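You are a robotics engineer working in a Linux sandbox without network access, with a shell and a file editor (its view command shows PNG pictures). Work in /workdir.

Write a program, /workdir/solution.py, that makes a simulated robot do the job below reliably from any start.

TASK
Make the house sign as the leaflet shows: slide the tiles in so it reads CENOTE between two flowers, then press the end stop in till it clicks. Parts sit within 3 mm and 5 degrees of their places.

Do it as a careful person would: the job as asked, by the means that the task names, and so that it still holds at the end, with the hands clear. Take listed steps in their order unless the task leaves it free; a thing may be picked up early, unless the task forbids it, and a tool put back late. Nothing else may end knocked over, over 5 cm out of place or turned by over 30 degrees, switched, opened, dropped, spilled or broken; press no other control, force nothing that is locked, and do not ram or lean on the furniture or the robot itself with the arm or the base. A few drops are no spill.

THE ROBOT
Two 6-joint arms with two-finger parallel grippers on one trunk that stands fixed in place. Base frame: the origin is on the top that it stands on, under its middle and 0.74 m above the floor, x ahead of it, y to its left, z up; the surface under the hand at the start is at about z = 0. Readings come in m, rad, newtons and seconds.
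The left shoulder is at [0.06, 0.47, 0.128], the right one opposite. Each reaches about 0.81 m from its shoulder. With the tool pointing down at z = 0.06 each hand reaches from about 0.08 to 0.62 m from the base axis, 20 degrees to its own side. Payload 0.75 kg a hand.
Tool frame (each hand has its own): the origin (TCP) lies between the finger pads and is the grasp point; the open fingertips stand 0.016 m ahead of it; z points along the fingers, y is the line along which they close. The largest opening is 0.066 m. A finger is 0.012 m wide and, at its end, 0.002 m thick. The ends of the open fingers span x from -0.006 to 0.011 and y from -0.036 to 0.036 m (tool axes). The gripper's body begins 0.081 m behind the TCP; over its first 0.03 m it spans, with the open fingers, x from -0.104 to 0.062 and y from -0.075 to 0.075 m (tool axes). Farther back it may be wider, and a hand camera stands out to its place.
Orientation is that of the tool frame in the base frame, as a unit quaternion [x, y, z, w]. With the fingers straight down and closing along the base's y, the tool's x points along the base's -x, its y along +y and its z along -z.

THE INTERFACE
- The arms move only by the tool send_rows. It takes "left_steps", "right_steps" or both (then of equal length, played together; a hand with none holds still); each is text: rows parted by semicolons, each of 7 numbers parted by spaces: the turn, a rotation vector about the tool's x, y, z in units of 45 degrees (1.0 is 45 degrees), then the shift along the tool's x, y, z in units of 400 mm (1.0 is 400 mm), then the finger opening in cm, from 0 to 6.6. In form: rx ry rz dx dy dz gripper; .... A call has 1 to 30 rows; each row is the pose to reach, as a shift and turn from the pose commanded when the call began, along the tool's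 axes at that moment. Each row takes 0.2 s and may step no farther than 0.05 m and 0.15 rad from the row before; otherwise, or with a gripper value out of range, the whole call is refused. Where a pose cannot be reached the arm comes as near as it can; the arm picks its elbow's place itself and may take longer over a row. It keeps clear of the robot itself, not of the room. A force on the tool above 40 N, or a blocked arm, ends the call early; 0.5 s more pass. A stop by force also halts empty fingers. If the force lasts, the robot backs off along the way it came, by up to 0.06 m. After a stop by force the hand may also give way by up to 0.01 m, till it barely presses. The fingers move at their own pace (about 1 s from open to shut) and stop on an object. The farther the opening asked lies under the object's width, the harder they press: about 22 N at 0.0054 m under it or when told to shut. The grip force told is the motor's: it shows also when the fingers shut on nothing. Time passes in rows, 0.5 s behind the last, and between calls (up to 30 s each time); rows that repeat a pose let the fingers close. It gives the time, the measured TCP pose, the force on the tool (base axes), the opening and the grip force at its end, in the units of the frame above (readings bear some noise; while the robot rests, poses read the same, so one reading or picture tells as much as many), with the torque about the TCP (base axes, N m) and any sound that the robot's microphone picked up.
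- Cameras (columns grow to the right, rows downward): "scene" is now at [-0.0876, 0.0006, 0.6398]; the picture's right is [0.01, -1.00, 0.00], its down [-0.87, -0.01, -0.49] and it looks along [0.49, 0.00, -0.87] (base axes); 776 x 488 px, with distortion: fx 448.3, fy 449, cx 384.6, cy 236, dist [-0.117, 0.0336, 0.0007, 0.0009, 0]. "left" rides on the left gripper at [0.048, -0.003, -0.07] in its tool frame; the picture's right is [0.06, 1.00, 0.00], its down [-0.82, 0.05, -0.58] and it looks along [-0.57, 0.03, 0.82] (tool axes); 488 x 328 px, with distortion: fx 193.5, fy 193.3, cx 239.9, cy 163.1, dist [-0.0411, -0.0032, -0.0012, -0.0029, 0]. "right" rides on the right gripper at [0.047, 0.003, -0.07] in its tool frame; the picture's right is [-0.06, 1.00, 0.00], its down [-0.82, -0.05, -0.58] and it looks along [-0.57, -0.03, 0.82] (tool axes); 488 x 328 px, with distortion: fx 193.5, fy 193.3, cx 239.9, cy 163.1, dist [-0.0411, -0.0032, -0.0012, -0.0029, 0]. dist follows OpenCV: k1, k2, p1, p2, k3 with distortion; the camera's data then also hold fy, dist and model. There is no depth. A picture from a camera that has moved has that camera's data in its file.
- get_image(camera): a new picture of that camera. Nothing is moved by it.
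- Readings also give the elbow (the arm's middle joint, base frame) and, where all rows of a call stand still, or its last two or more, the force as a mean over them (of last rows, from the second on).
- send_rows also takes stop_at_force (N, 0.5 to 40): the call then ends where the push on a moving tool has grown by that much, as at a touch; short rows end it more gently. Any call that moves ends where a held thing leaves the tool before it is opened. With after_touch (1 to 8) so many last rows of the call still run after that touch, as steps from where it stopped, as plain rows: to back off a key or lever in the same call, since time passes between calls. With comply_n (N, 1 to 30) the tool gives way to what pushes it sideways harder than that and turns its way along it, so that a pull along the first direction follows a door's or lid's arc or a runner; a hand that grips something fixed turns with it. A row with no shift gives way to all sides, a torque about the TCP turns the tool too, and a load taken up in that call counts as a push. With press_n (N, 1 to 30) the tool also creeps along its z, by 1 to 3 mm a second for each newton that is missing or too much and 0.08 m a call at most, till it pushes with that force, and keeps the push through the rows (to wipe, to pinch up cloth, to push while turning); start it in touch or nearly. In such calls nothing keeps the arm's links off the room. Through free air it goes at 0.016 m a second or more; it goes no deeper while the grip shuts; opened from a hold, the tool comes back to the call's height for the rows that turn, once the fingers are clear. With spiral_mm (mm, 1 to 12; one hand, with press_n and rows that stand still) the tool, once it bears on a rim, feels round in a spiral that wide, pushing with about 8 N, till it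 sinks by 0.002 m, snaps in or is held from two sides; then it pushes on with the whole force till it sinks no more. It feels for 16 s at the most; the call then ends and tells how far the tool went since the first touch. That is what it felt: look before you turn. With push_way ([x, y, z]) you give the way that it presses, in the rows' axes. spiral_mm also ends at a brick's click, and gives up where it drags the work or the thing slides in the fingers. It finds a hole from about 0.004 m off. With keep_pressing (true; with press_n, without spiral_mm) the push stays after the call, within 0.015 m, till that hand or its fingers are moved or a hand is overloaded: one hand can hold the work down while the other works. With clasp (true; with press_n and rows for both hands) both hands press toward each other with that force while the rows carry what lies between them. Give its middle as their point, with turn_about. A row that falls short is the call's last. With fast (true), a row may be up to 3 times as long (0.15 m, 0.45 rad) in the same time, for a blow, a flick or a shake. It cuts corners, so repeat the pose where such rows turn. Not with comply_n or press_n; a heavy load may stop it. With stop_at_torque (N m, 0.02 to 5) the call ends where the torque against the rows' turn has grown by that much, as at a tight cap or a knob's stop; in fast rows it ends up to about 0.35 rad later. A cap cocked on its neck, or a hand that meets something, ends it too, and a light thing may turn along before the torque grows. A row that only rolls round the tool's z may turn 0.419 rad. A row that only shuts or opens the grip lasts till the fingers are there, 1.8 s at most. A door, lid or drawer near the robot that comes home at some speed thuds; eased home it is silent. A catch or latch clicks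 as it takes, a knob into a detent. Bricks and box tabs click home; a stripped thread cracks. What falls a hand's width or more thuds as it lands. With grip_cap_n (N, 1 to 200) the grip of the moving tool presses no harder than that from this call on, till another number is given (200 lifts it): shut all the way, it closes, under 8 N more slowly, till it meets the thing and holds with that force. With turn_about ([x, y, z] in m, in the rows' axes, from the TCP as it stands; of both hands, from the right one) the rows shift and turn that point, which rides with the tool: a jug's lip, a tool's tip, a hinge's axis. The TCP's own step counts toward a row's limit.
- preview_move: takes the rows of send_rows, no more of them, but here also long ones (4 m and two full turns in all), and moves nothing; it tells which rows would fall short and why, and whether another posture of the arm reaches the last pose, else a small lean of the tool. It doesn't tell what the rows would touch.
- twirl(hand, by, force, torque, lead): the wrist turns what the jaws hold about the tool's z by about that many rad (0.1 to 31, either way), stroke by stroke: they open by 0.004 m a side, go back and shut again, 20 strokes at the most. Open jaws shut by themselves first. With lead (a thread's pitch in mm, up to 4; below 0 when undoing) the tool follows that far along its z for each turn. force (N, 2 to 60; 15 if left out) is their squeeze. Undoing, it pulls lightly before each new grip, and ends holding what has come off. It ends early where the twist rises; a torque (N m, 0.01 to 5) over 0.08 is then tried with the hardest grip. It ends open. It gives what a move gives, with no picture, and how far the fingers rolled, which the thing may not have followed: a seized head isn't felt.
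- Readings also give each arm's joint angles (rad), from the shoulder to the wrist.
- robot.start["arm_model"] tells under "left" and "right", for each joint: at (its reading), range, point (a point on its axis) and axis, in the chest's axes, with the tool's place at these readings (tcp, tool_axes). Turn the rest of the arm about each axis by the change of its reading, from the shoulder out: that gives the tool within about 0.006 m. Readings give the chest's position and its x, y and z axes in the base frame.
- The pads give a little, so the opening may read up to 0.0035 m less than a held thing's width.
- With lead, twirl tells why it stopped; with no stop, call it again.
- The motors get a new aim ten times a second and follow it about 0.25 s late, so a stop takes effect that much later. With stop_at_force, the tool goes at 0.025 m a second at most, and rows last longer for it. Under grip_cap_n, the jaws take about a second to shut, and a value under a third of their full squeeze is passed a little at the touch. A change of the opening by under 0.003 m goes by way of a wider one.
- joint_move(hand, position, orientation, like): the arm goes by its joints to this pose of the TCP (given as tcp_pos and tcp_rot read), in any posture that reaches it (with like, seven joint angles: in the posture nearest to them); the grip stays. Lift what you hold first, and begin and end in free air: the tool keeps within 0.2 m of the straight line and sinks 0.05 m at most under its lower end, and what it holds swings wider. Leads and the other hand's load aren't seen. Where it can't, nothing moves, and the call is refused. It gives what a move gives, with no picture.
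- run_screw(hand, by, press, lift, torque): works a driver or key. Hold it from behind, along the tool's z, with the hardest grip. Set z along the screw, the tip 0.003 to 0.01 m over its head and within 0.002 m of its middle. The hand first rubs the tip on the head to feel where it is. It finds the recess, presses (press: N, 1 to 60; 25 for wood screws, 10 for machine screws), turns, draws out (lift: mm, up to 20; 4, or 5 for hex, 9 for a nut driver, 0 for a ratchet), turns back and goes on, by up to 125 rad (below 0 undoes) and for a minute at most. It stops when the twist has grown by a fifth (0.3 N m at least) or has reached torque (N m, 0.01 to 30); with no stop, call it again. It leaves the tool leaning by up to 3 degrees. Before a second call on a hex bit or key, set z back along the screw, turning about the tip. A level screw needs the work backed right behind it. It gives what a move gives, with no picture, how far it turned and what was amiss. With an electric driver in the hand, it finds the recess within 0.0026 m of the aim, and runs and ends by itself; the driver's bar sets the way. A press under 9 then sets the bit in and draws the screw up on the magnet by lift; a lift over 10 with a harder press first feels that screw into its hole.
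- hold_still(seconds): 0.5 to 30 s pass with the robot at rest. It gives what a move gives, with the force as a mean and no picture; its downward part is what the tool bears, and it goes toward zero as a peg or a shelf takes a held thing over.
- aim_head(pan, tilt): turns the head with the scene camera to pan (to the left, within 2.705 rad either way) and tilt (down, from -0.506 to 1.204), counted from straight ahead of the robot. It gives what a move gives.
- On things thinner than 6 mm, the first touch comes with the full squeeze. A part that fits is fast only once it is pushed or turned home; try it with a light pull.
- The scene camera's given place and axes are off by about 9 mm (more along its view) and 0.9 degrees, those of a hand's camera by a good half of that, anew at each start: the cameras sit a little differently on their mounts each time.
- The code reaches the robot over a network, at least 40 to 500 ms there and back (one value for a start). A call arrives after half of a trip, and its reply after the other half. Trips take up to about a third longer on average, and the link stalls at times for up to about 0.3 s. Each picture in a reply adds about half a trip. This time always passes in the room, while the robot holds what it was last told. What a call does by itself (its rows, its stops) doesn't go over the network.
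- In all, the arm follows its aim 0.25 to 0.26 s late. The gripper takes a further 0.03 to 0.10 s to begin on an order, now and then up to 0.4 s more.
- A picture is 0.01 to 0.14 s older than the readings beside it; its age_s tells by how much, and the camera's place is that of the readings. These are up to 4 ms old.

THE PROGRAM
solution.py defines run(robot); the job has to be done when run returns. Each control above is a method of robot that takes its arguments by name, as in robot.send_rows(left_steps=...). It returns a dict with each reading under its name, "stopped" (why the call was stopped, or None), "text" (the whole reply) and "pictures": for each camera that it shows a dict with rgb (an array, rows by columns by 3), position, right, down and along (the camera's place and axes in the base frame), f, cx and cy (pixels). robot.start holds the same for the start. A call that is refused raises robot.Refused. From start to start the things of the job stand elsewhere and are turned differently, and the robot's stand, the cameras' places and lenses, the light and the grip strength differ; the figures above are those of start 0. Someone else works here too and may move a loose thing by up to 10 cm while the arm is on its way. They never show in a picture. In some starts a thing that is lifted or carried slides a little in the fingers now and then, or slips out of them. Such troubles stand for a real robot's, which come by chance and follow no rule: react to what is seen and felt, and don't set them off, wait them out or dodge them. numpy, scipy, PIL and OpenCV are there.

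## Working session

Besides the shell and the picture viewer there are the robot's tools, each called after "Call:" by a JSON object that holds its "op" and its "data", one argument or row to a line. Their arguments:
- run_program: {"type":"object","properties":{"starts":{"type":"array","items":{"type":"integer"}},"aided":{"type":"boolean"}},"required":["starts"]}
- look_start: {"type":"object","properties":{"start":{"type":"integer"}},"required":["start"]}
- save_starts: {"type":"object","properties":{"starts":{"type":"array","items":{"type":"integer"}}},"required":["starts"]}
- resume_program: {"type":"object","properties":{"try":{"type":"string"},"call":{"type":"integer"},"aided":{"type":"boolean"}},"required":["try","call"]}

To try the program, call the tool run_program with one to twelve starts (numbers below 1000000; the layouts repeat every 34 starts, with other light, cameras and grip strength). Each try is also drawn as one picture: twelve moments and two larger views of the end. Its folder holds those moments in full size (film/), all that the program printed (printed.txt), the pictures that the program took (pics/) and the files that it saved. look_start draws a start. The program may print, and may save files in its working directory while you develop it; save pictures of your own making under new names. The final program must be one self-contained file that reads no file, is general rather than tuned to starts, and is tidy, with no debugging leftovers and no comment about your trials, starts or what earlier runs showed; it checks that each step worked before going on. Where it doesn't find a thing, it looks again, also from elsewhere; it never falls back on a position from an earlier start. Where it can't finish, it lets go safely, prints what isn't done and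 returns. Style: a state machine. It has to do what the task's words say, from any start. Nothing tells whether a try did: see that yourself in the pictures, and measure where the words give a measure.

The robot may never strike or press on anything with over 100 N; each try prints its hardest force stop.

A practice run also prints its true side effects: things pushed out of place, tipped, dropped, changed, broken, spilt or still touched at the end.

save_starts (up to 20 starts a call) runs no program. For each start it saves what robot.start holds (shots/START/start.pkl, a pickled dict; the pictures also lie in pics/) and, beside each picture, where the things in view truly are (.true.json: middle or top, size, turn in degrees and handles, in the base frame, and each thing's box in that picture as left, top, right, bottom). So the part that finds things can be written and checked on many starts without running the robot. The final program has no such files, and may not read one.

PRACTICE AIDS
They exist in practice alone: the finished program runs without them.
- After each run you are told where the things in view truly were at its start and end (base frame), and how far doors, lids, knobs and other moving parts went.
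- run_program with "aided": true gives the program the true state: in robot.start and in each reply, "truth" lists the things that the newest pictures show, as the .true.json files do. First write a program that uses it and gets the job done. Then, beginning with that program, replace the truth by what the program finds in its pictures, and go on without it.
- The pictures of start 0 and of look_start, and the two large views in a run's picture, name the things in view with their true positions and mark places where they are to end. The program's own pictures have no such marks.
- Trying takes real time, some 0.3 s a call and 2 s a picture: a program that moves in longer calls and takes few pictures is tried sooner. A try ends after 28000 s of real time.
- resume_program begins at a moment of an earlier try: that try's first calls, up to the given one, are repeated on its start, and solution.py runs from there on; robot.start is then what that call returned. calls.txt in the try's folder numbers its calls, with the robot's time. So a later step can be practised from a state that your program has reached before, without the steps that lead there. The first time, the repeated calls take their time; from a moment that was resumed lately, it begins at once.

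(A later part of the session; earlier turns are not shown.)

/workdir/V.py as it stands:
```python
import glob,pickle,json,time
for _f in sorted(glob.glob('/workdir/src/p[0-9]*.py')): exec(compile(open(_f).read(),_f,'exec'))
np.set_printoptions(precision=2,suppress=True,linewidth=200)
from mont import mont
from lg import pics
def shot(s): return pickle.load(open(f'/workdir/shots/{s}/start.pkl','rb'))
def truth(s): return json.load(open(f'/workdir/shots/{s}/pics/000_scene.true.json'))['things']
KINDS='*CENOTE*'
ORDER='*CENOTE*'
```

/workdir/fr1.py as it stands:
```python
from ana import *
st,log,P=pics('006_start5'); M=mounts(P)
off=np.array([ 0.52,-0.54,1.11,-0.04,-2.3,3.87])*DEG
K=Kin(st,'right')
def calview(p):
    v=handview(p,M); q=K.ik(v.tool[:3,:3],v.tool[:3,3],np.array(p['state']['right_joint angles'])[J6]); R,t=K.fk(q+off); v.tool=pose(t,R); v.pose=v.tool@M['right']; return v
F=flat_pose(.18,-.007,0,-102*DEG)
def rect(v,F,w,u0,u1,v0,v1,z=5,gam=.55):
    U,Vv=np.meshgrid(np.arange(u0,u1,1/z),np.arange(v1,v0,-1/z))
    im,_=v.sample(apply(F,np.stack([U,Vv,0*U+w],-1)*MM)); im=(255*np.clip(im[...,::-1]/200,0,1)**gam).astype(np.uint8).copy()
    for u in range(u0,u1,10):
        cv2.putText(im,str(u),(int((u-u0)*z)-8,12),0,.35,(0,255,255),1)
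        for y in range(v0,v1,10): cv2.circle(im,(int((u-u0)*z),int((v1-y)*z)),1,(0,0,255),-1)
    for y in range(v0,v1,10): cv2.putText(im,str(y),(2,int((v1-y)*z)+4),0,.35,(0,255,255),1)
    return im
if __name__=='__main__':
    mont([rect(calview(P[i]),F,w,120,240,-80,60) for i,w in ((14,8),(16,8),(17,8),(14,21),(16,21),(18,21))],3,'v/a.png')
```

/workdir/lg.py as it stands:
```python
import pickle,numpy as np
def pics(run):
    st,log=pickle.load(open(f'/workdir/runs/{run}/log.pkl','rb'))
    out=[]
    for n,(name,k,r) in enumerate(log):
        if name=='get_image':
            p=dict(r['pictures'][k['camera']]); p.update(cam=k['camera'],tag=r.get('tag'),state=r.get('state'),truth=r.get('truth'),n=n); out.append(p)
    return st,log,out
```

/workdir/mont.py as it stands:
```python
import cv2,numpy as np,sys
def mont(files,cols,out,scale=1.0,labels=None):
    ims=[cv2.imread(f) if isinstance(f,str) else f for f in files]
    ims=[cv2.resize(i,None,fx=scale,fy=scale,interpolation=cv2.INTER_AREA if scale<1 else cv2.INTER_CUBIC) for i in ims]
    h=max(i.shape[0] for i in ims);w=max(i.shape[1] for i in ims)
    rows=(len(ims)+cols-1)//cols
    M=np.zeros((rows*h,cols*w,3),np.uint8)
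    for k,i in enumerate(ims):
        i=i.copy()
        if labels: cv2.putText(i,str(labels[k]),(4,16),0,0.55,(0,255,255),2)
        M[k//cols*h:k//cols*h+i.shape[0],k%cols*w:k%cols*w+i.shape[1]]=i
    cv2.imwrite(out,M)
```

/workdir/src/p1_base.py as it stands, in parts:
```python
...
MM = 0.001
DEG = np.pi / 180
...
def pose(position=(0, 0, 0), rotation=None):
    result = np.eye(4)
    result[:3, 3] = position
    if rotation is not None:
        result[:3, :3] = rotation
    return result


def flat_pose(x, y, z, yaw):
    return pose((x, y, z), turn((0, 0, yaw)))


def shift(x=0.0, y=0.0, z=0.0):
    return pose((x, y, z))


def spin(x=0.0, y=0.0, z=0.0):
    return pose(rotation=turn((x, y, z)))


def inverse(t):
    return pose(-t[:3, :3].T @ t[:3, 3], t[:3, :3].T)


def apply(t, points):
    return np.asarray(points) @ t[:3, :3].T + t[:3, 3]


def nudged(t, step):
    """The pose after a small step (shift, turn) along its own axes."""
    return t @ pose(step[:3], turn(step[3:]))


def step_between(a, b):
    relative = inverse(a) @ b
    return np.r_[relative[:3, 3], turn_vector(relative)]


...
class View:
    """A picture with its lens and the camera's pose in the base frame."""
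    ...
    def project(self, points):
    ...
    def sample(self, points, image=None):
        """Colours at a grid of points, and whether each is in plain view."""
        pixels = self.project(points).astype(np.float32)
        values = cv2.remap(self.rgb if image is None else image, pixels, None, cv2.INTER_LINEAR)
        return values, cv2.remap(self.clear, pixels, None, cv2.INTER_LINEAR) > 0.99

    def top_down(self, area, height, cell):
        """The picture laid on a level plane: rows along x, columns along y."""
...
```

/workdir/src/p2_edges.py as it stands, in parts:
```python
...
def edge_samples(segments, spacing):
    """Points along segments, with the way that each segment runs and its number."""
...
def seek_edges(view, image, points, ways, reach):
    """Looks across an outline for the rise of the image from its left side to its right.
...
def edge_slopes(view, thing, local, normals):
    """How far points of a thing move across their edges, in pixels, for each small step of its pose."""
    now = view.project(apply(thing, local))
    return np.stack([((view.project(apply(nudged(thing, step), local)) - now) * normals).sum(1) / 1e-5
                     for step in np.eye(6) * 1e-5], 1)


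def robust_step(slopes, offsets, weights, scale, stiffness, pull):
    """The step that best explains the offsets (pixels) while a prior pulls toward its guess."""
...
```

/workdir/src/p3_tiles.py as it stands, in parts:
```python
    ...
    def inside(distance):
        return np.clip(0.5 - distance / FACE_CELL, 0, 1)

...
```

View /workdir/v/a.png

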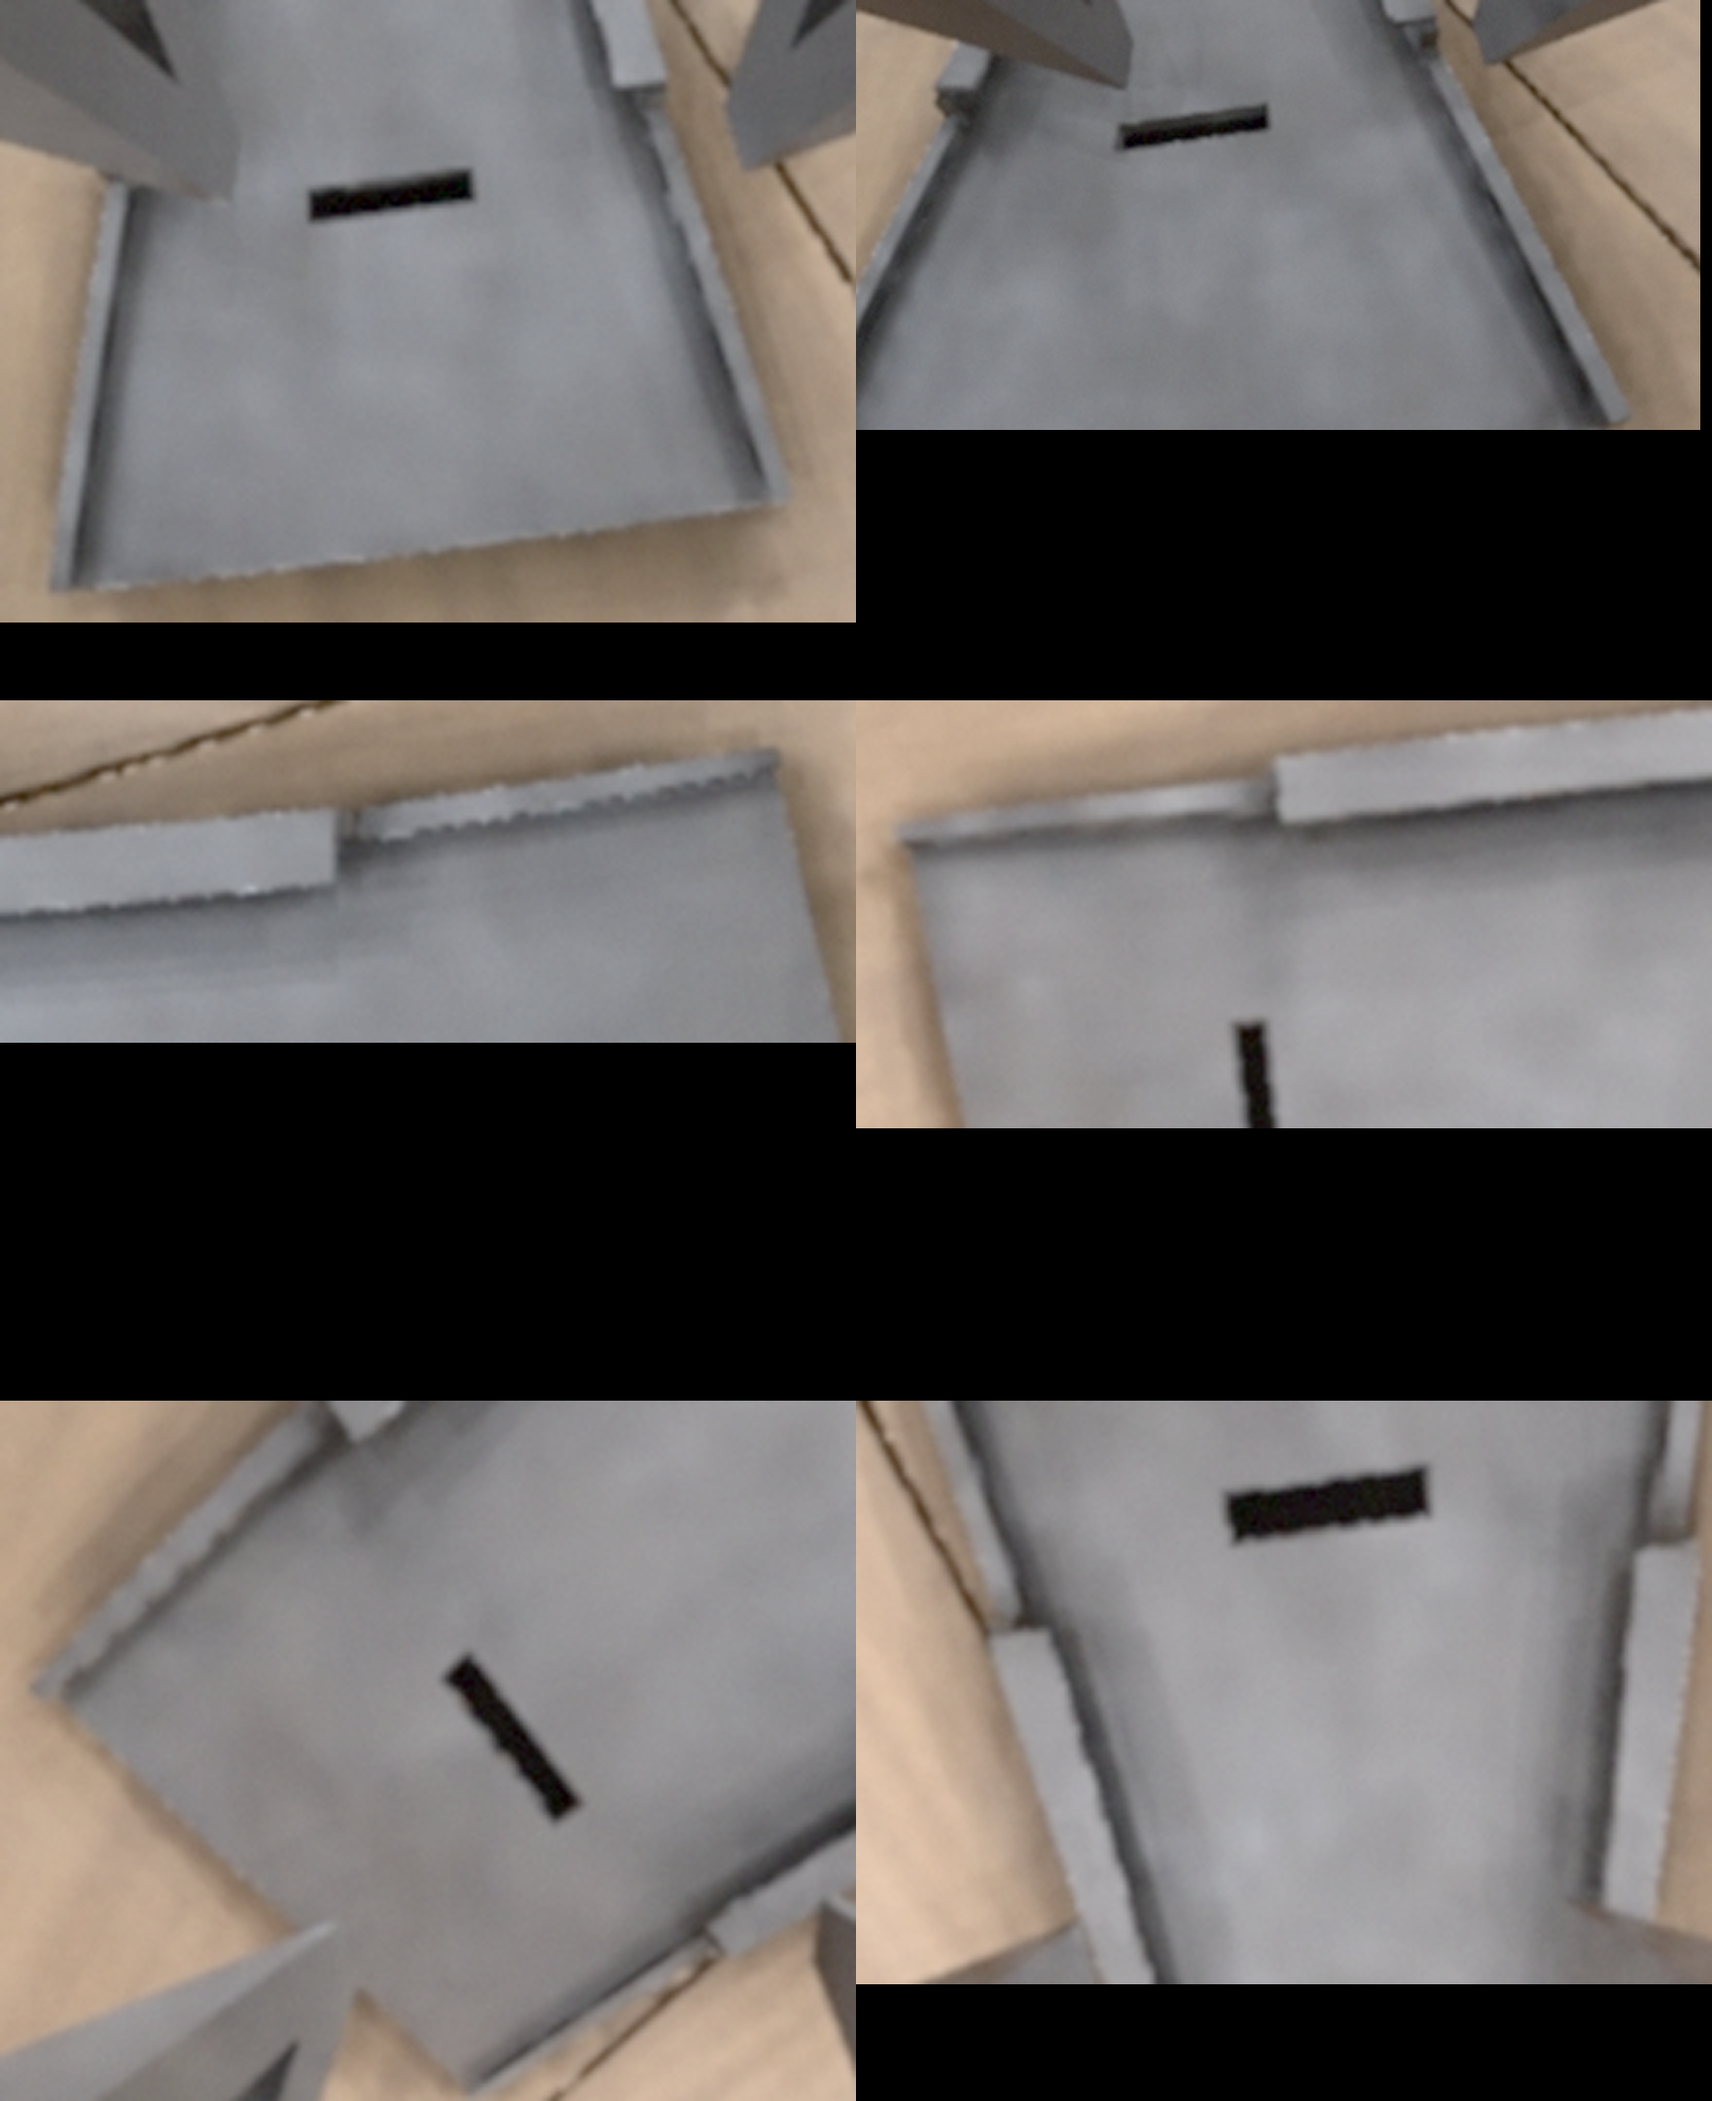

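```bash
cd /workdir; export OMP_NUM_THREADS=1; cat > fr2.py <<'E'
from fr1 import *
from scipy.optimize import least_squares
G0=dict(F=8,su=2.85,sv=15.3,uL=-9.5,Wo=51.5,Wi=41.5,H=21,uE=56.5,M0=51.5,M1=55,Hm=12,t=3,uC=-398)
def edges(g,eye):
    F,su,sv,uL,Wo,Wi,H,uE,M0,M1,Hm,t,uC=g; E=[]
    c=[(-su,sv,F),(su,sv,F),(su,-sv,F),(-su,-sv,F)]
    for a,b in zip(c,c[1:]+c[:1]): E.append((a,b,'dark',8 if a[0]==b[0] else 2))
    for s in (1,-1):
        top=s*eye[1]<Wo
        L=[((-150,s*Wo,H*top),(uL,s*Wo,H*top),'iron',30),((uL+6,s*M0,Hm*top),(uE,s*M1,Hm*top),'iron',14),((-150,s*Wi,H),(uL,s*Wi,H),'dark',30),((uL+6,s*(M0-t),Hm),(uE,s*(M1-t),Hm),'dark',14),((uL,s*Wo,H),(uL,s*Wi,H),'light',3)]
        E+=[(a,b,k,n) if s>0 else (b,a,k,n) for a,b,k,n in L]
    top=eye[0]<uE; E.append(((uE,50,F*top),(uE,-50,F*top),'iron',24))
    E.append(((uC,-48,H),(uC,48,H),'iron',8))
    P=[];W=[];K=[];N=[]
    for i,(a,b,k,n) in enumerate(E):
        a,b=np.array(a,float),np.array(b,float); f=(np.arange(n)+1)/(n+1)
        P.append(a+(b-a)*f[:,None]); W.append(np.tile((b-a)/np.linalg.norm(b-a),(n,1))); K+=[k]*n; N+=[i]*n
    return np.concatenate(P)*MM,np.concatenate(W),np.array(K),np.array(N)
views=[calview(P[i]) for i in range(13,21)]
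def ims(v):
    l=np.sqrt(v.rgb.mean(2)); return dict(dark=-l,light=l,iron=20*(v.rgb[...,2]-v.rgb[...,0])/(v.rgb.mean(2)+10))
I=[ims(v) for v in views]
F0=F@shift(.1755,-.010,0); g0=np.array(list(G0.values()),float); n=len(views)
x=np.r_[np.zeros(6),g0,np.zeros(6*n)]
U=np.array([MM]*3+[DEG]*3)
def fp(x,i): return nudged(nudged(F0,x[:6]*U),x[19+6*i:25+6*i]*U)
for reach in (8,5,3,2,2,2):
    obs=[]
    for i,v in enumerate(views):
        T=fp(x,i); eye=apply(inverse(T),v.pose[:3,3])/MM; p,w,k,N=edges(x[6:19],eye); nr=np.zeros((len(p),2));o=np.zeros(len(p));r=o.copy()
        for kk in set(k):
            m=k==kk; nr[m],o[m],r[m]=seek_edges(v,I[i][kk],apply(T,p[m]),w[m]@T[:3,:3].T,reach)
        obs.append((eye,nr,v.project(apply(T,p))+nr*o[:,None],np.clip(r/.3,0,1),N,r))
    def res(x,raw=False):
        out=[(((v.project(apply(fp(x,i),edges(x[6:19],obs[i][0])[0]))-obs[i][2])*obs[i][1]).sum(1)) for i,v in enumerate(views)]
        if raw: return out
        return np.concatenate([o*obs[i][3]/.5 for i,o in enumerate(out)]+[x[:6]/[9,9,3,1,1,9],(x[6:19]-g0)/[3,2,2,3,3,3,.1,3,3,3,3,2,5],x[19:]/np.tile([.5,.5,.5,.3,.3,.2],n)*2])
    x=least_squares(res,x,loss='soft_l1',max_nfev=6).x
    print(x[:6],{k:round(v,2) for k,v in zip(G0,x[6:19])})
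print(x[19:].reshape(-1,6))
R=res(x,True)
for j in range(16): print(j,' '.join('%5.2f/%.2f'%(np.median(R[i][m]),np.median(obs[i][5][m])) if (m:=(obs[i][4]==j)&(obs[i][3]>.3)).sum()>1 else '     -    ' for i in range(n)))
E
python fr2.py
```

```text
left mount [-2.83 -1.1   5.72  0.19  0.03  0.17] 0.9166666666666666
right mount [-6.88 -0.39  9.31  0.2   0.25  0.08] 0.9656862745098039
[ 0.24 -0.07 -0.38  0.06 -0.59 -0.1 ] {'F': np.float64(7.79), 'su': np.float64(2.51), 'sv': np.float64(14.77), 'uL': np.float64(-9.68), 'Wo': np.float64(51.99), 'Wi': np.float64(42.19), 'H': np.float64(20.85), 'uE': np.float64(56.54), 'M0': np.float64(52.1), 'M1': np.float64(54.7), 'Hm': np.float64(12.12), 't': np.float64(3.63), 'uC': np.float64(-397.95)}
[ 0.32  0.24 -4.5   0.2   0.02 -0.08] {'F': np.float64(10.32), 'su': np.float64(2.62), 'sv': np.float64(14.74), 'uL': np.float64(-9.86), 'Wo': np.float64(53.41), 'Wi': np.float64(43.27), 'H': np.float64(20.84), 'uE': np.float64(57.46), 'M0': np.float64(52.74), 'M1': np.float64(54.96), 'Hm': np.float64(15.61), 't': np.float64(4.0), 'uC': np.float64(-395.8)}
[ 0.33  0.22 -4.13  0.24 -0.06 -0.06] {'F': np.float64(9.98), 'su': np.float64(2.62), 'sv': np.float64(14.75), 'uL': np.float64(-9.87), 'Wo': np.float64(53.23), 'Wi': np.float64(43.14), 'H': np.float64(20.96), 'uE': np.float64(57.43), 'M0': np.float64(52.92), 'M1': np.float64(55.11), 'Hm': np.float64(14.85), 't': np.float64(3.99), 'uC': np.float64(-395.73)}
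[ 0.33  0.23 -4.17  0.26 -0.05 -0.06] {'F': np.float64(9.95), 'su': np.float64(2.61), 'sv': np.float64(14.75), 'uL': np.float64(-9.88), 'Wo': np.float64(53.23), 'Wi': np.float64(43.14), 'H': np.float64(20.99), 'uE': np.float64(57.47), 'M0': np.float64(52.92), 'M1': np.float64(55.12), 'Hm': np.float64(14.87), 't': np.float64(4.0), 'uC': np.float64(-395.95)}
[ 0.33  0.23 -4.15  0.25 -0.07 -0.06] {'F': np.float64(9.87), 'su': np.float64(2.6), 'sv': np.float64(14.76), 'uL': np.float64(-9.87), 'Wo': np.float64(53.22), 'Wi': np.float64(43.14), 'H': np.float64(20.99), 'uE': np.float64(57.48), 'M0': np.float64(52.93), 'M1': np.float64(55.12), 'Hm': np.float64(14.84), 't': np.float64(4.0), 'uC': np.float64(-395.97)}
[ 0.33  0.23 -4.15  0.25 -0.07 -0.06] {'F': np.float64(9.86), 'su': np.float64(2.6), 'sv': np.float64(14.76), 'uL': np.float64(-9.87), 'Wo': np.float64(53.22), 'Wi': np.float64(43.14), 'H': np.float64(20.99), 'uE': np.float64(57.48), 'M0': np.float64(52.93), 'M1': np.float64(55.13), 'Hm': np.float64(14.82), 't': np.float64(4.0), 'uC': np.float64(-395.99)}
[[-0.05  0.08  0.19 -0.06 -0.14  0.08]
 [-0.16  0.05  0.07  0.05 -0.19 -0.07]
 [ 0.67 -1.99 -0.41 -0.12  0.09  0.01]
 [-0.09 -0.25  0.06 -0.13  0.    0.15]
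 [ 0.03 -0.08 -0.38  0.13 -0.04 -0.12]
 [ 0.18  0.19  0.15  0.01  0.45 -0.25]
 [-0.25  0.42  0.07  0.04  0.33  0.15]
 [ 0.04  0.01 -0.08  0.06 -0.14 -0.01]]
0 -0.25/1.38 -0.55/1.79  0.37/1.50  0.27/1.79  0.36/1.85  0.18/1.93  0.08/1.62      -    
1 -0.44/2.04 -0.38/2.02 -0.49/1.70 -0.23/1.75  0.29/2.03  0.45/2.04  0.92/1.28      -    
2 -0.09/2.15 -0.09/1.72 -0.26/1.66  0.53/1.94 -0.03/2.16  0.05/2.00 -0.81/1.86      -    
3 -0.10/2.04 -0.35/2.06 -0.29/2.03 -0.01/2.01  0.04/2.08  0.35/1.89  0.22/1.90      -    
4 -0.11/1.88 -0.23/1.95  0.03/1.95  0.04/1.97 -0.06/1.84  0.10/1.95  0.16/2.23  0.28/2.19
5 -0.16/1.70  0.08/1.97 -0.87/1.32 -0.53/1.59 -0.16/1.85  0.07/2.03  0.33/1.81      -    
6  0.08/1.33  0.08/1.12 -0.06/1.33  0.01/1.36  0.24/1.49 -0.14/1.25 -0.20/1.29 -0.23/1.33
7  0.13/1.01  0.21/0.92 -0.00/0.67  0.16/0.95  0.11/1.06 -0.14/1.15 -0.24/0.96      -    
8  0.11/0.70 -0.17/0.70  0.14/0.53 -0.58/0.78  0.11/1.28 -0.16/1.17  0.00/0.61      -    
9      -     -0.04/2.10      -          -     -0.20/2.06  0.03/2.06 -0.20/1.94  0.10/2.10
10      -     -0.15/2.08      -      0.13/1.94      -      0.36/2.31      -          -    
11      -     -0.01/1.44      -          -      0.29/1.25 -0.10/1.29  0.24/1.09 -0.04/1.19
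12      -      0.18/0.71 -0.33/0.70 -0.29/0.60      -     -0.48/1.22      -          -    
13      -     -0.06/0.96      -          -          -      0.12/0.96  0.08/0.56      -    
14  0.05/2.06 -0.01/2.34 -0.03/1.88  0.09/1.85 -0.15/2.19      -          -          -    
15      -          -          -          -          -      0.16/0.95      -     -0.34/1.37
```

```bash
cd /workdir; export OMP_NUM_THREADS=1; cat > a3.py <<'E'
from V import *
ims=[]
for s in (2,10,17,22,25,29,9,14,31):
    v=View(shot(s)['pictures']['scene'])
    pts,c,clear=v.top_down((0,.62,-.58,.5),.012,.002)
    ims.append(np.clip(255*(c[::-1,::-1,::-1]/255)**.75,0,255).astype(np.uint8))
mont(ims,3,'v/a.png',1,(2,10,17,22,25,29,9,14,31))
E
python a3.py
```

```text
(no output)
```

View /workdir/v/a.png

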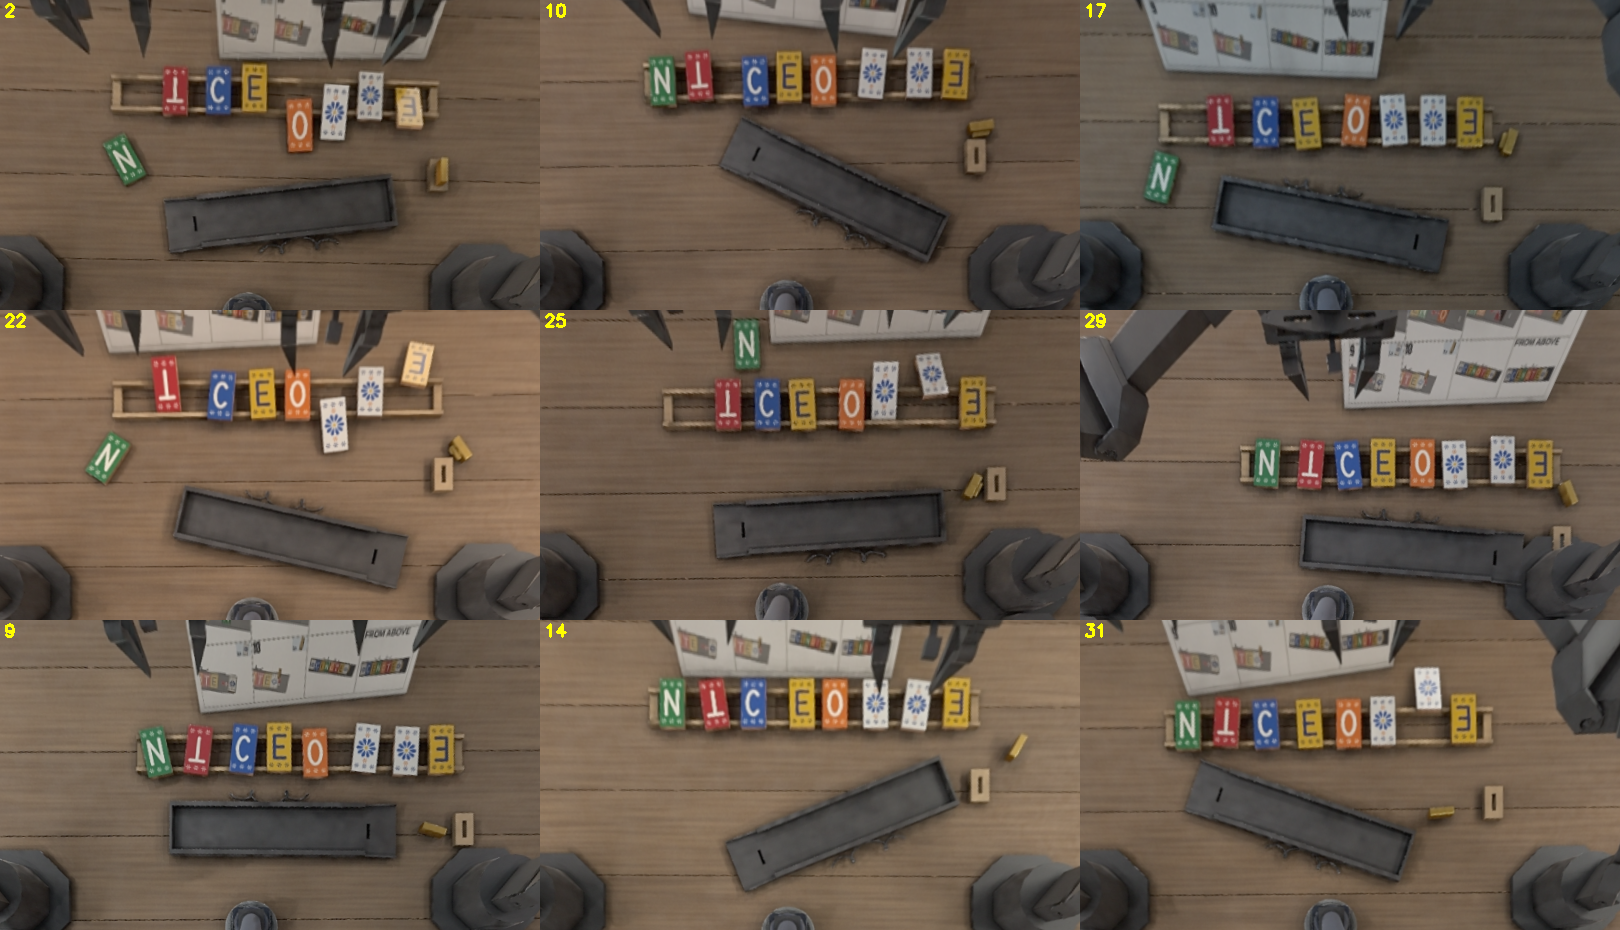

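```bash
cd /workdir; ls runs/007_start3/film; python - <<'E'
import cv2,glob
from mont import mont
f=sorted(glob.glob('/workdir/runs/007_start3/film/*'))
print(cv2.imread(f[0]).shape)
mont([f[2],f[5],f[8],f[-1]],2,'v/a.png')
E
```

```text
00_0s.png
01_18s.png
02_38s.png
03_56s.png
04_74s.png
05_94s.png
06_112s.png
07_133s.png
08_159s.png
09_190s.png
10_225s.png
11_257s.png
(400, 640, 3)
```

View /workdir/v/a.png

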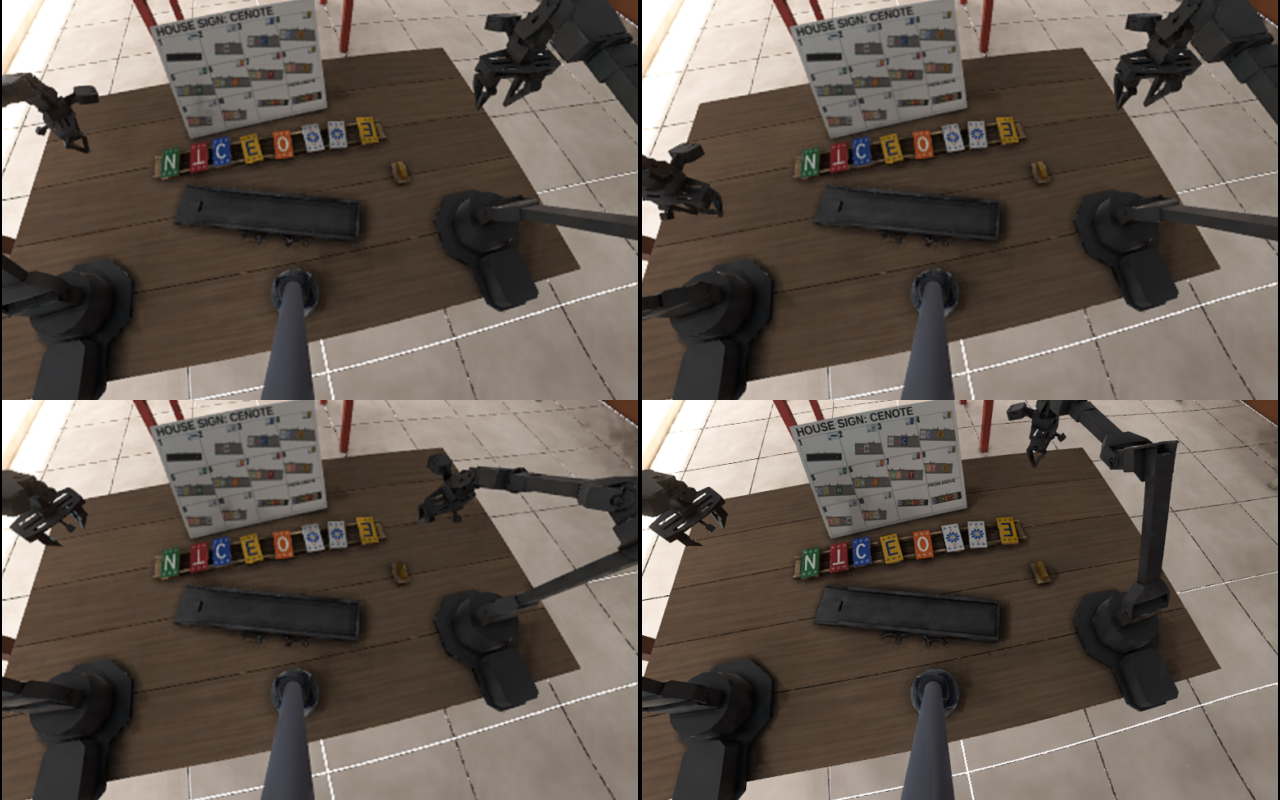

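```bash
cd /workdir; export OMP_NUM_THREADS=1; cat >> src/p2_edges.py <<'E'


def fit_outline(view, guess, outline, images, spread, reaches):
    """Aligns a thing's edges with the picture, held near the guess by the spread of its six freedoms.

    outline(eye) lists the edges seen from a place as (start, end, name of an image that rises across them).
    Gives the pose and, for each image, the share of its edges in view and the share of those that fit.
    """
    thing, stiffness = guess, np.diag(1 / np.array(spread) ** 2)
    for reach in reaches:
        edges = outline(apply(inverse(thing), view.pose[:3, 3]))
        rows, shares = [], {}
        for name, image in images.items():
            points, ways, _ = edge_samples([edge[:2] for edge in edges if edge[2] == name], 2.5 * MM)
            normals, offsets, rises = seek_edges(view, image, apply(thing, points), ways @ thing[:3, :3].T, reach)
            clear = view.sample(apply(thing, points)[None])[1][0]
            weights = np.clip(rises, 0, 1) ** 2
            rows.append((edge_slopes(view, thing, points, normals), offsets, weights))
            shares[name] = clear.mean(), np.sum((np.abs(offsets) < 1.2) & (weights > 0.2)) / max(clear.sum(), 1)
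        slopes, offsets, weights = (np.concatenate(part) for part in zip(*rows))
        thing = nudged(thing, robust_step(slopes, offsets, 0.25 * weights, max(0.5, reach / 4), stiffness,
                                          step_between(thing, guess))[0])
    return thing, shares


def best_match(points, image, shape, yaws):
    """The level pose at which a pattern of weights, shape(x, y), gathers most from a top-down map."""
    cell = points[1, 0, 0] - points[0, 0, 0]
    steps = np.arange(-int(0.27 / cell), int(0.27 / cell) + 1) * cell
    dx, dy = np.meshgrid(steps, steps, indexing="ij")
    best = -np.inf, None
    for yaw in yaws:
        weights = shape(dx * np.cos(yaw) + dy * np.sin(yaw), dy * np.cos(yaw) - dx * np.sin(yaw))
        score = cv2.filter2D(image.astype(np.float32), -1, weights.astype(np.float32), borderType=cv2.BORDER_CONSTANT)
        at = np.unravel_index(score.argmax(), score.shape)
        if score[at] > best[0]:
            best = score[at], flat_pose(*points[at], yaw)
    return best


def contrast(inside, around):
    ring = around & ~inside
    return inside / inside.sum() - ring / ring.sum()
E
cat > src/p4_frame.py <<'E'


# ---------------------------------------------------------------- the frame and the leaflet
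# The frame's pose is that of the slot's middle in its floor: x toward the mouth, y toward the scrolls.

TABLE = (0.02, 0.68, -0.56, 0.56)
FLOOR = 8 * MM
SLOT_X, SLOT_Y = 2.6 * MM, 14.8 * MM
LIP_END, LIP_TOP, RAIL_Y = -9.9 * MM, 11.1 * MM, 53.2 * MM
MOUTH_END, WALL_TOP, WALL_Y = 57.5 * MM, 5 * MM, 55.1 * MM
CLOSED_END = -396 * MM
LEAFLET_WIDTH, LEAFLET_HEIGHT, LEAFLET_LEAN = 0.42, 0.265, 20 * DEG


def warmth(rgb):
    """High on wood, low on iron and paper."""
    return np.log((rgb[..., 0] + 8) / (rgb[..., 2] + 8))


def frame_outline(eye, length=0.16):
    corners = [(-SLOT_X, SLOT_Y, 0), (SLOT_X, SLOT_Y, 0), (SLOT_X, -SLOT_Y, 0), (-SLOT_X, -SLOT_Y, 0)]
    edges = [(a, b, "slot") for a, b in zip(corners, corners[1:] + corners[:1])]
    for side in (1, -1):
        lip, wall = (LIP_TOP, WALL_TOP) if side * eye[1] < RAIL_Y else (-FLOOR, -FLOOR)
        edges += [(*pair[::side], "rim") for pair in (
            [(-length, side * RAIL_Y, lip), (LIP_END, side * RAIL_Y, lip)],
            [(LIP_END + 6 * MM, side * (RAIL_Y - 0.3 * MM), wall), (MOUTH_END, side * WALL_Y, wall)])]
    end = 0 if eye[0] < MOUTH_END else -FLOOR
    edges.append(((MOUTH_END, 0.05, end), (MOUTH_END, -0.05, end), "rim"))
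    if length >= -CLOSED_END:
        end = LIP_TOP if eye[0] > CLOSED_END else -FLOOR
        edges.append(((CLOSED_END, -0.05, end), (CLOSED_END, 0.05, end), "rim"))
    return edges


def fit_frame(view, guess, spread, reaches, length=0.16):
    images = {"rim": -20 * warmth(view.rgb), "slot": -2.5 * np.sqrt(view.rgb.mean(2))}
    return fit_outline(view, guess, lambda eye: frame_outline(eye, length), images, spread, reaches)


def find_frame(view):
    """The frame in a picture of the whole table, or None."""
    points, colours, clear = view.top_down(TABLE, FLOOR, 4 * MM)
    warm = warmth(colours)
    other = np.clip(np.abs(warm - np.median(warm[clear])) / 0.3, 0, 1) * clear
    half = (MOUTH_END - CLOSED_END) / 2

    def shape(x, y):
        return contrast((abs(x) < half) & (abs(y) < RAIL_Y), (abs(x) < half + 0.015) & (abs(y) < RAIL_Y + 0.015))

    iron = other * (colours.mean(2) < 1.3 * np.median(colours[clear].mean(1)))
    best = None
    for image in (iron, other):
        middle = best_match(points, image, shape, np.arange(0, 180, 3) * DEG)[1]
        for way in (0, np.pi):
            guess = middle @ spin(z=way) @ shift(half - MOUTH_END)
            frame, shares = fit_frame(view, guess, (0.02, 0.02, 0.02, DEG, DEG, 3 * DEG), (8, 5, 3, 2), -CLOSED_END)
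            darker = view.sample(apply(frame, [[(0, y, 0) for y in (-0.01, 0, 0.01)], [(x, 0, 0) for x in (0.012, 0.03, 0.04)]]))[0].mean((1, 2))
            score = shares["rim"][1] + 1 - darker[0] / darker[1]
            if shares["rim"][1] > 0.6 and (best is None or score > best[0]):
                best = score, frame, shares, darker
        if best:
            return best
    return None


def find_leaflet(view):
    """The middle of the leaflet's front foot, x toward its back, or None."""
    points, colours, clear = view.top_down((0.3, 0.7, *TABLE[2:]), 0, 4 * MM)
    table = np.median(view.top_down(TABLE, 0, 0.01)[1], (0, 1))
    paper = clear & (warmth(colours) < warmth(table) - 0.25) & (colours.mean(2) > 1.1 * table.mean())

    def shape(x, y):
        return contrast((x > 0) & (x < 0.03) & (abs(y) < LEAFLET_WIDTH / 2),
                        (x > -0.015) & (x < 0.03) & (abs(y) < LEAFLET_WIDTH / 2 + 0.03))

    score, leaflet = best_match(points, paper, shape, np.arange(-30, 31, 1.5) * DEG)
    return score, leaflet
E
cat > t6.py <<'E'
from V import *
for s in range(40):
    v=View(shot(s)['pictures']['scene']); T=truth(s); t0=time.time()
    fr=[t for t in T if 'frame' in t['name']][0]; lf=[t for t in T if 'leaf' in t['name']][0]
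    F=flat_pose(*fr['centre'][:2],FLOOR,fr['yaw']*DEG)@shift(.1695,-.01)
    Lf=flat_pose(*lf['centre'][:2],0,(lf['yaw']+90)*DEG)@shift(-.0965)
    b=find_frame(v); sc,l=find_leaflet(v); U=[MM]*3+[DEG]*3
    print(s,None if b is None else '%s %.2f %.2f %s'%((step_between(F,b[1])/U).round(0),b[2]['rim'][1],b[2]['slot'][1],b[3].round(0)),'| %.2f'%sc,(step_between(Lf,l)/U)[[0,1,5]].round(0),'%.1f'%(time.time()-t0))
E
python t6.py
```

```text
0 [ -5.  15. -17.  -4.   2.   1.] 0.87 0.92 [ 1. 49.] | 0.60 [11.  5.  0.] 0.3
1 [-14.   4. -13.  -4.  -2.  -0.] 0.73 0.15 [44. 51.] | 0.85 [-12.  17.   0.] 0.3
2 None | 0.85 [-28.  -2.  -1.] 0.5
3 [12. -8.  3.  3. -2. -0.] 0.78 1.00 [24. 57.] | 0.91 [16.  3. -0.] 0.3
4 [  7. -13.  -0.  -5.   0.  -0.] 0.90 0.96 [ 3. 46.] | 0.87 [-10.   2.  -0.] 0.3
5 [10.  4. -7. -4.  1.  1.] 0.85 1.00 [ 2. 45.] | 0.91 [ -5. -12.   1.] 0.3
6 [-8.  6.  6. -2.  1. -1.] 0.91 0.88 [ 2. 39.] | 0.89 [34.  2. -1.] 0.3
7 [-1. -7. -1. -4. -2. -0.] 0.79 0.12 [17. 33.] | 0.77 [-8. -3.  1.] 0.3
8 [  7. -16. -12.   4.  -0.  -1.] 0.80 1.00 [ 4. 55.] | 0.82 [ 2.  5. -0.] 0.3
9 [ 2.  2. -2. -4. -1.  0.] 0.85 0.46 [ 9. 36.] | 0.93 [ 4. -5.  1.] 0.3
10 [ 7.  2.  8.  4. -1.  1.] 0.86 1.00 [13. 53.] | 0.78 [8. 8. 1.] 0.3
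11 [-15.  -6.   5.  -3.  -1.  -1.] 0.82 0.85 [14. 34.] | 0.85 [ 6. 13. -1.] 0.3
12 [  7.  22. -12.  -3.  -2.  -0.] 0.81 0.77 [14. 36.] | 0.85 [11. -6.  2.] 0.3
13 [-13.  -2. -22.  -3.  -2.  -1.] 0.76 0.12 [20. 35.] | 0.79 [-29.  17.   0.] 0.3
14 [  8.  -8. -31.   0.  -1.   0.] 0.90 1.00 [21. 59.] | 0.83 [-5. 40.  0.] 0.3
15 [ 12. -30. -15.   3.   3.  -2.] 0.72 1.00 [ 0. 48.] | 0.95 [17. 14.  0.] 0.3
16 [-15.  -3. -17.  -3.  -2.  -1.] 0.64 0.19 [18. 37.] | 0.84 [-20.  19.   1.] 0.3
17 [-8.  9.  7. -4.  1.  0.] 0.91 1.00 [ 2. 31.] | 0.90 [22.  2.  0.] 0.3
18 [12. -9.  4.  3.  1. -0.] 0.69 1.00 [ 2. 62.] | 0.87 [17. 21.  0.] 0.3
19 [ 5.  1.  6.  4.  1. -2.] 0.74 1.00 [ 0. 61.] | 0.72 [ 4. 23. -1.] 0.3
20 None | 0.82 [ 0. 13. -1.] 0.5
21 [ 1.  6. -8. -1.  0.  1.] 0.81 0.00 [35. 31.] | 0.91 [ 9. -1.  1.] 0.3
22 [  8. -11.   5.  -5.  -1.  -0.] 0.70 1.00 [ 6. 55.] | 0.82 [-7. -7.  1.] 0.3
23 [10. -0. -9. -4. -0. -0.] 0.81 1.00 [ 3. 33.] | 0.92 [ -1. -15.  -0.] 0.3
24 [ -2.  -4. -24.   1.   0.   0.] 0.63 1.00 [ 0. 59.] | 0.92 [-21.  -2.   0.] 0.3
25 [ 18. -21.  -0.   3.   2.  -0.] 0.69 1.00 [ 1. 51.] | 0.92 [30. 22.  1.] 0.3
26 [-3.  8.  8. -3. -3. -1.] 0.74 0.12 [28. 43.] | 0.90 [16. 16.  0.] 0.3
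27 [-2.  1. -8.  3.  2. -2.] 0.72 1.00 [ 2. 57.] | 0.85 [-12. -11.  -1.] 0.3
28 [-6. -4.  0.  2. -2.  1.] 0.75 0.50 [20. 49.] | 0.87 [10. -1.  0.] 0.3
29 [-349.   24.  -37.    1.    0.  179.] 0.84 0.00 [50. 43.] | 0.94 [4. 2. 0.] 0.3
30 [ 15. -10.  18.  -4.  -0.  -1.] 0.80 1.00 [ 1. 29.] | 0.87 [ 10. -25.  -2.] 0.3
31 [-2. -3.  1.  3. -2.  2.] 0.75 0.42 [27. 56.] | 0.93 [ 5.  5. -0.] 0.3
32 [  6. -11.  11.   4.  -1.   0.] 0.78 1.00 [ 3. 54.] | 0.70 [26. 32.  0.] 0.3
33 [-7.  6. -3.  2. -1.  3.] 0.71 0.58 [26. 79.] | 0.69 [-7.  0.  2.] 0.3
34 [ -8.  15. -12.  -4.   2.   1.] 0.95 1.00 [ 1. 46.] | 0.60 [15. 10.  0.] 0.3
35 [-1. 13.  9. -4. -1. -0.] 0.83 0.81 [12. 42.] | 0.84 [26. -5.  0.] 0.3
36 [15. 20.  3.  1.  0. -0.] 0.61 1.00 [ 1. 67.] | 0.98 [-27.  10.  -1.] 0.3
37 [ 2. -0.  8.  3. -2.  0.] 0.79 1.00 [20. 54.] | 0.90 [ 8. -4. -0.] 0.3
38 [-22. -10. -10.  -5.   0.  -0.] 0.75 1.00 [ 4. 43.] | 0.88 [-13.  26.  -0.] 0.3
39 [-7. -4.  6. -4.  0.  2.] 0.73 0.85 [ 1. 38.] | 0.87 [-2. 24. -0.] 0.3
```

```bash
cd /workdir; export OMP_NUM_THREADS=1; cat >> V.py <<'E'
def overlay(v,segs,box=None,s=4,gam=.6,pad=25):
    px=np.concatenate([v.project(np.array(x)) for x in segs]); 
    if box is None: box=(max(0,int(px[:,0].min())-pad),int(px[:,0].max())+pad,max(0,int(px[:,1].min())-pad),int(px[:,1].max())+pad)
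    x0,x1,y0,y1=box; im=v.rgb[y0:y1,x0:x1,::-1]; im=cv2.resize((255*np.clip(im/220.,0,1)**gam).astype(np.uint8),None,fx=s,fy=s,interpolation=cv2.INTER_CUBIC)
    for a,b in segs:
        a,b=np.array(a),np.array(b); n=max(3,int(np.linalg.norm(b-a)/.004))
        for p in v.project(a+(b-a)*np.linspace(0,1,n)[:,None]): cv2.circle(im,(int((p[0]-x0+.5)*s),int((p[1]-y0+.5)*s)),1,(0,0,255),-1)
    return im
def fsegs(v,F,length=.16): return [apply(F,np.array(e[:2])) for e in frame_outline(apply(inverse(F),v.pose[:3,3]),length)]
E
cat > a3.py <<'E'
from V import *
ims=[]
for s in (4,1,10):
    v=View(shot(s)['pictures']['scene']); b=find_frame(v); ims.append(overlay(v,fsegs(v,b[1],.396),pad=12))
    if s==4:
        v.rgb=np.repeat(np.clip(110+warmth(v.rgb)*200,0,255)[...,None],3,2); ims.append(overlay(v,fsegs(v,b[1],.396),gam=1,pad=12))
mont(ims,1,'v/a.png',.9)
E
python a3.py
```

```text
(no output)
```

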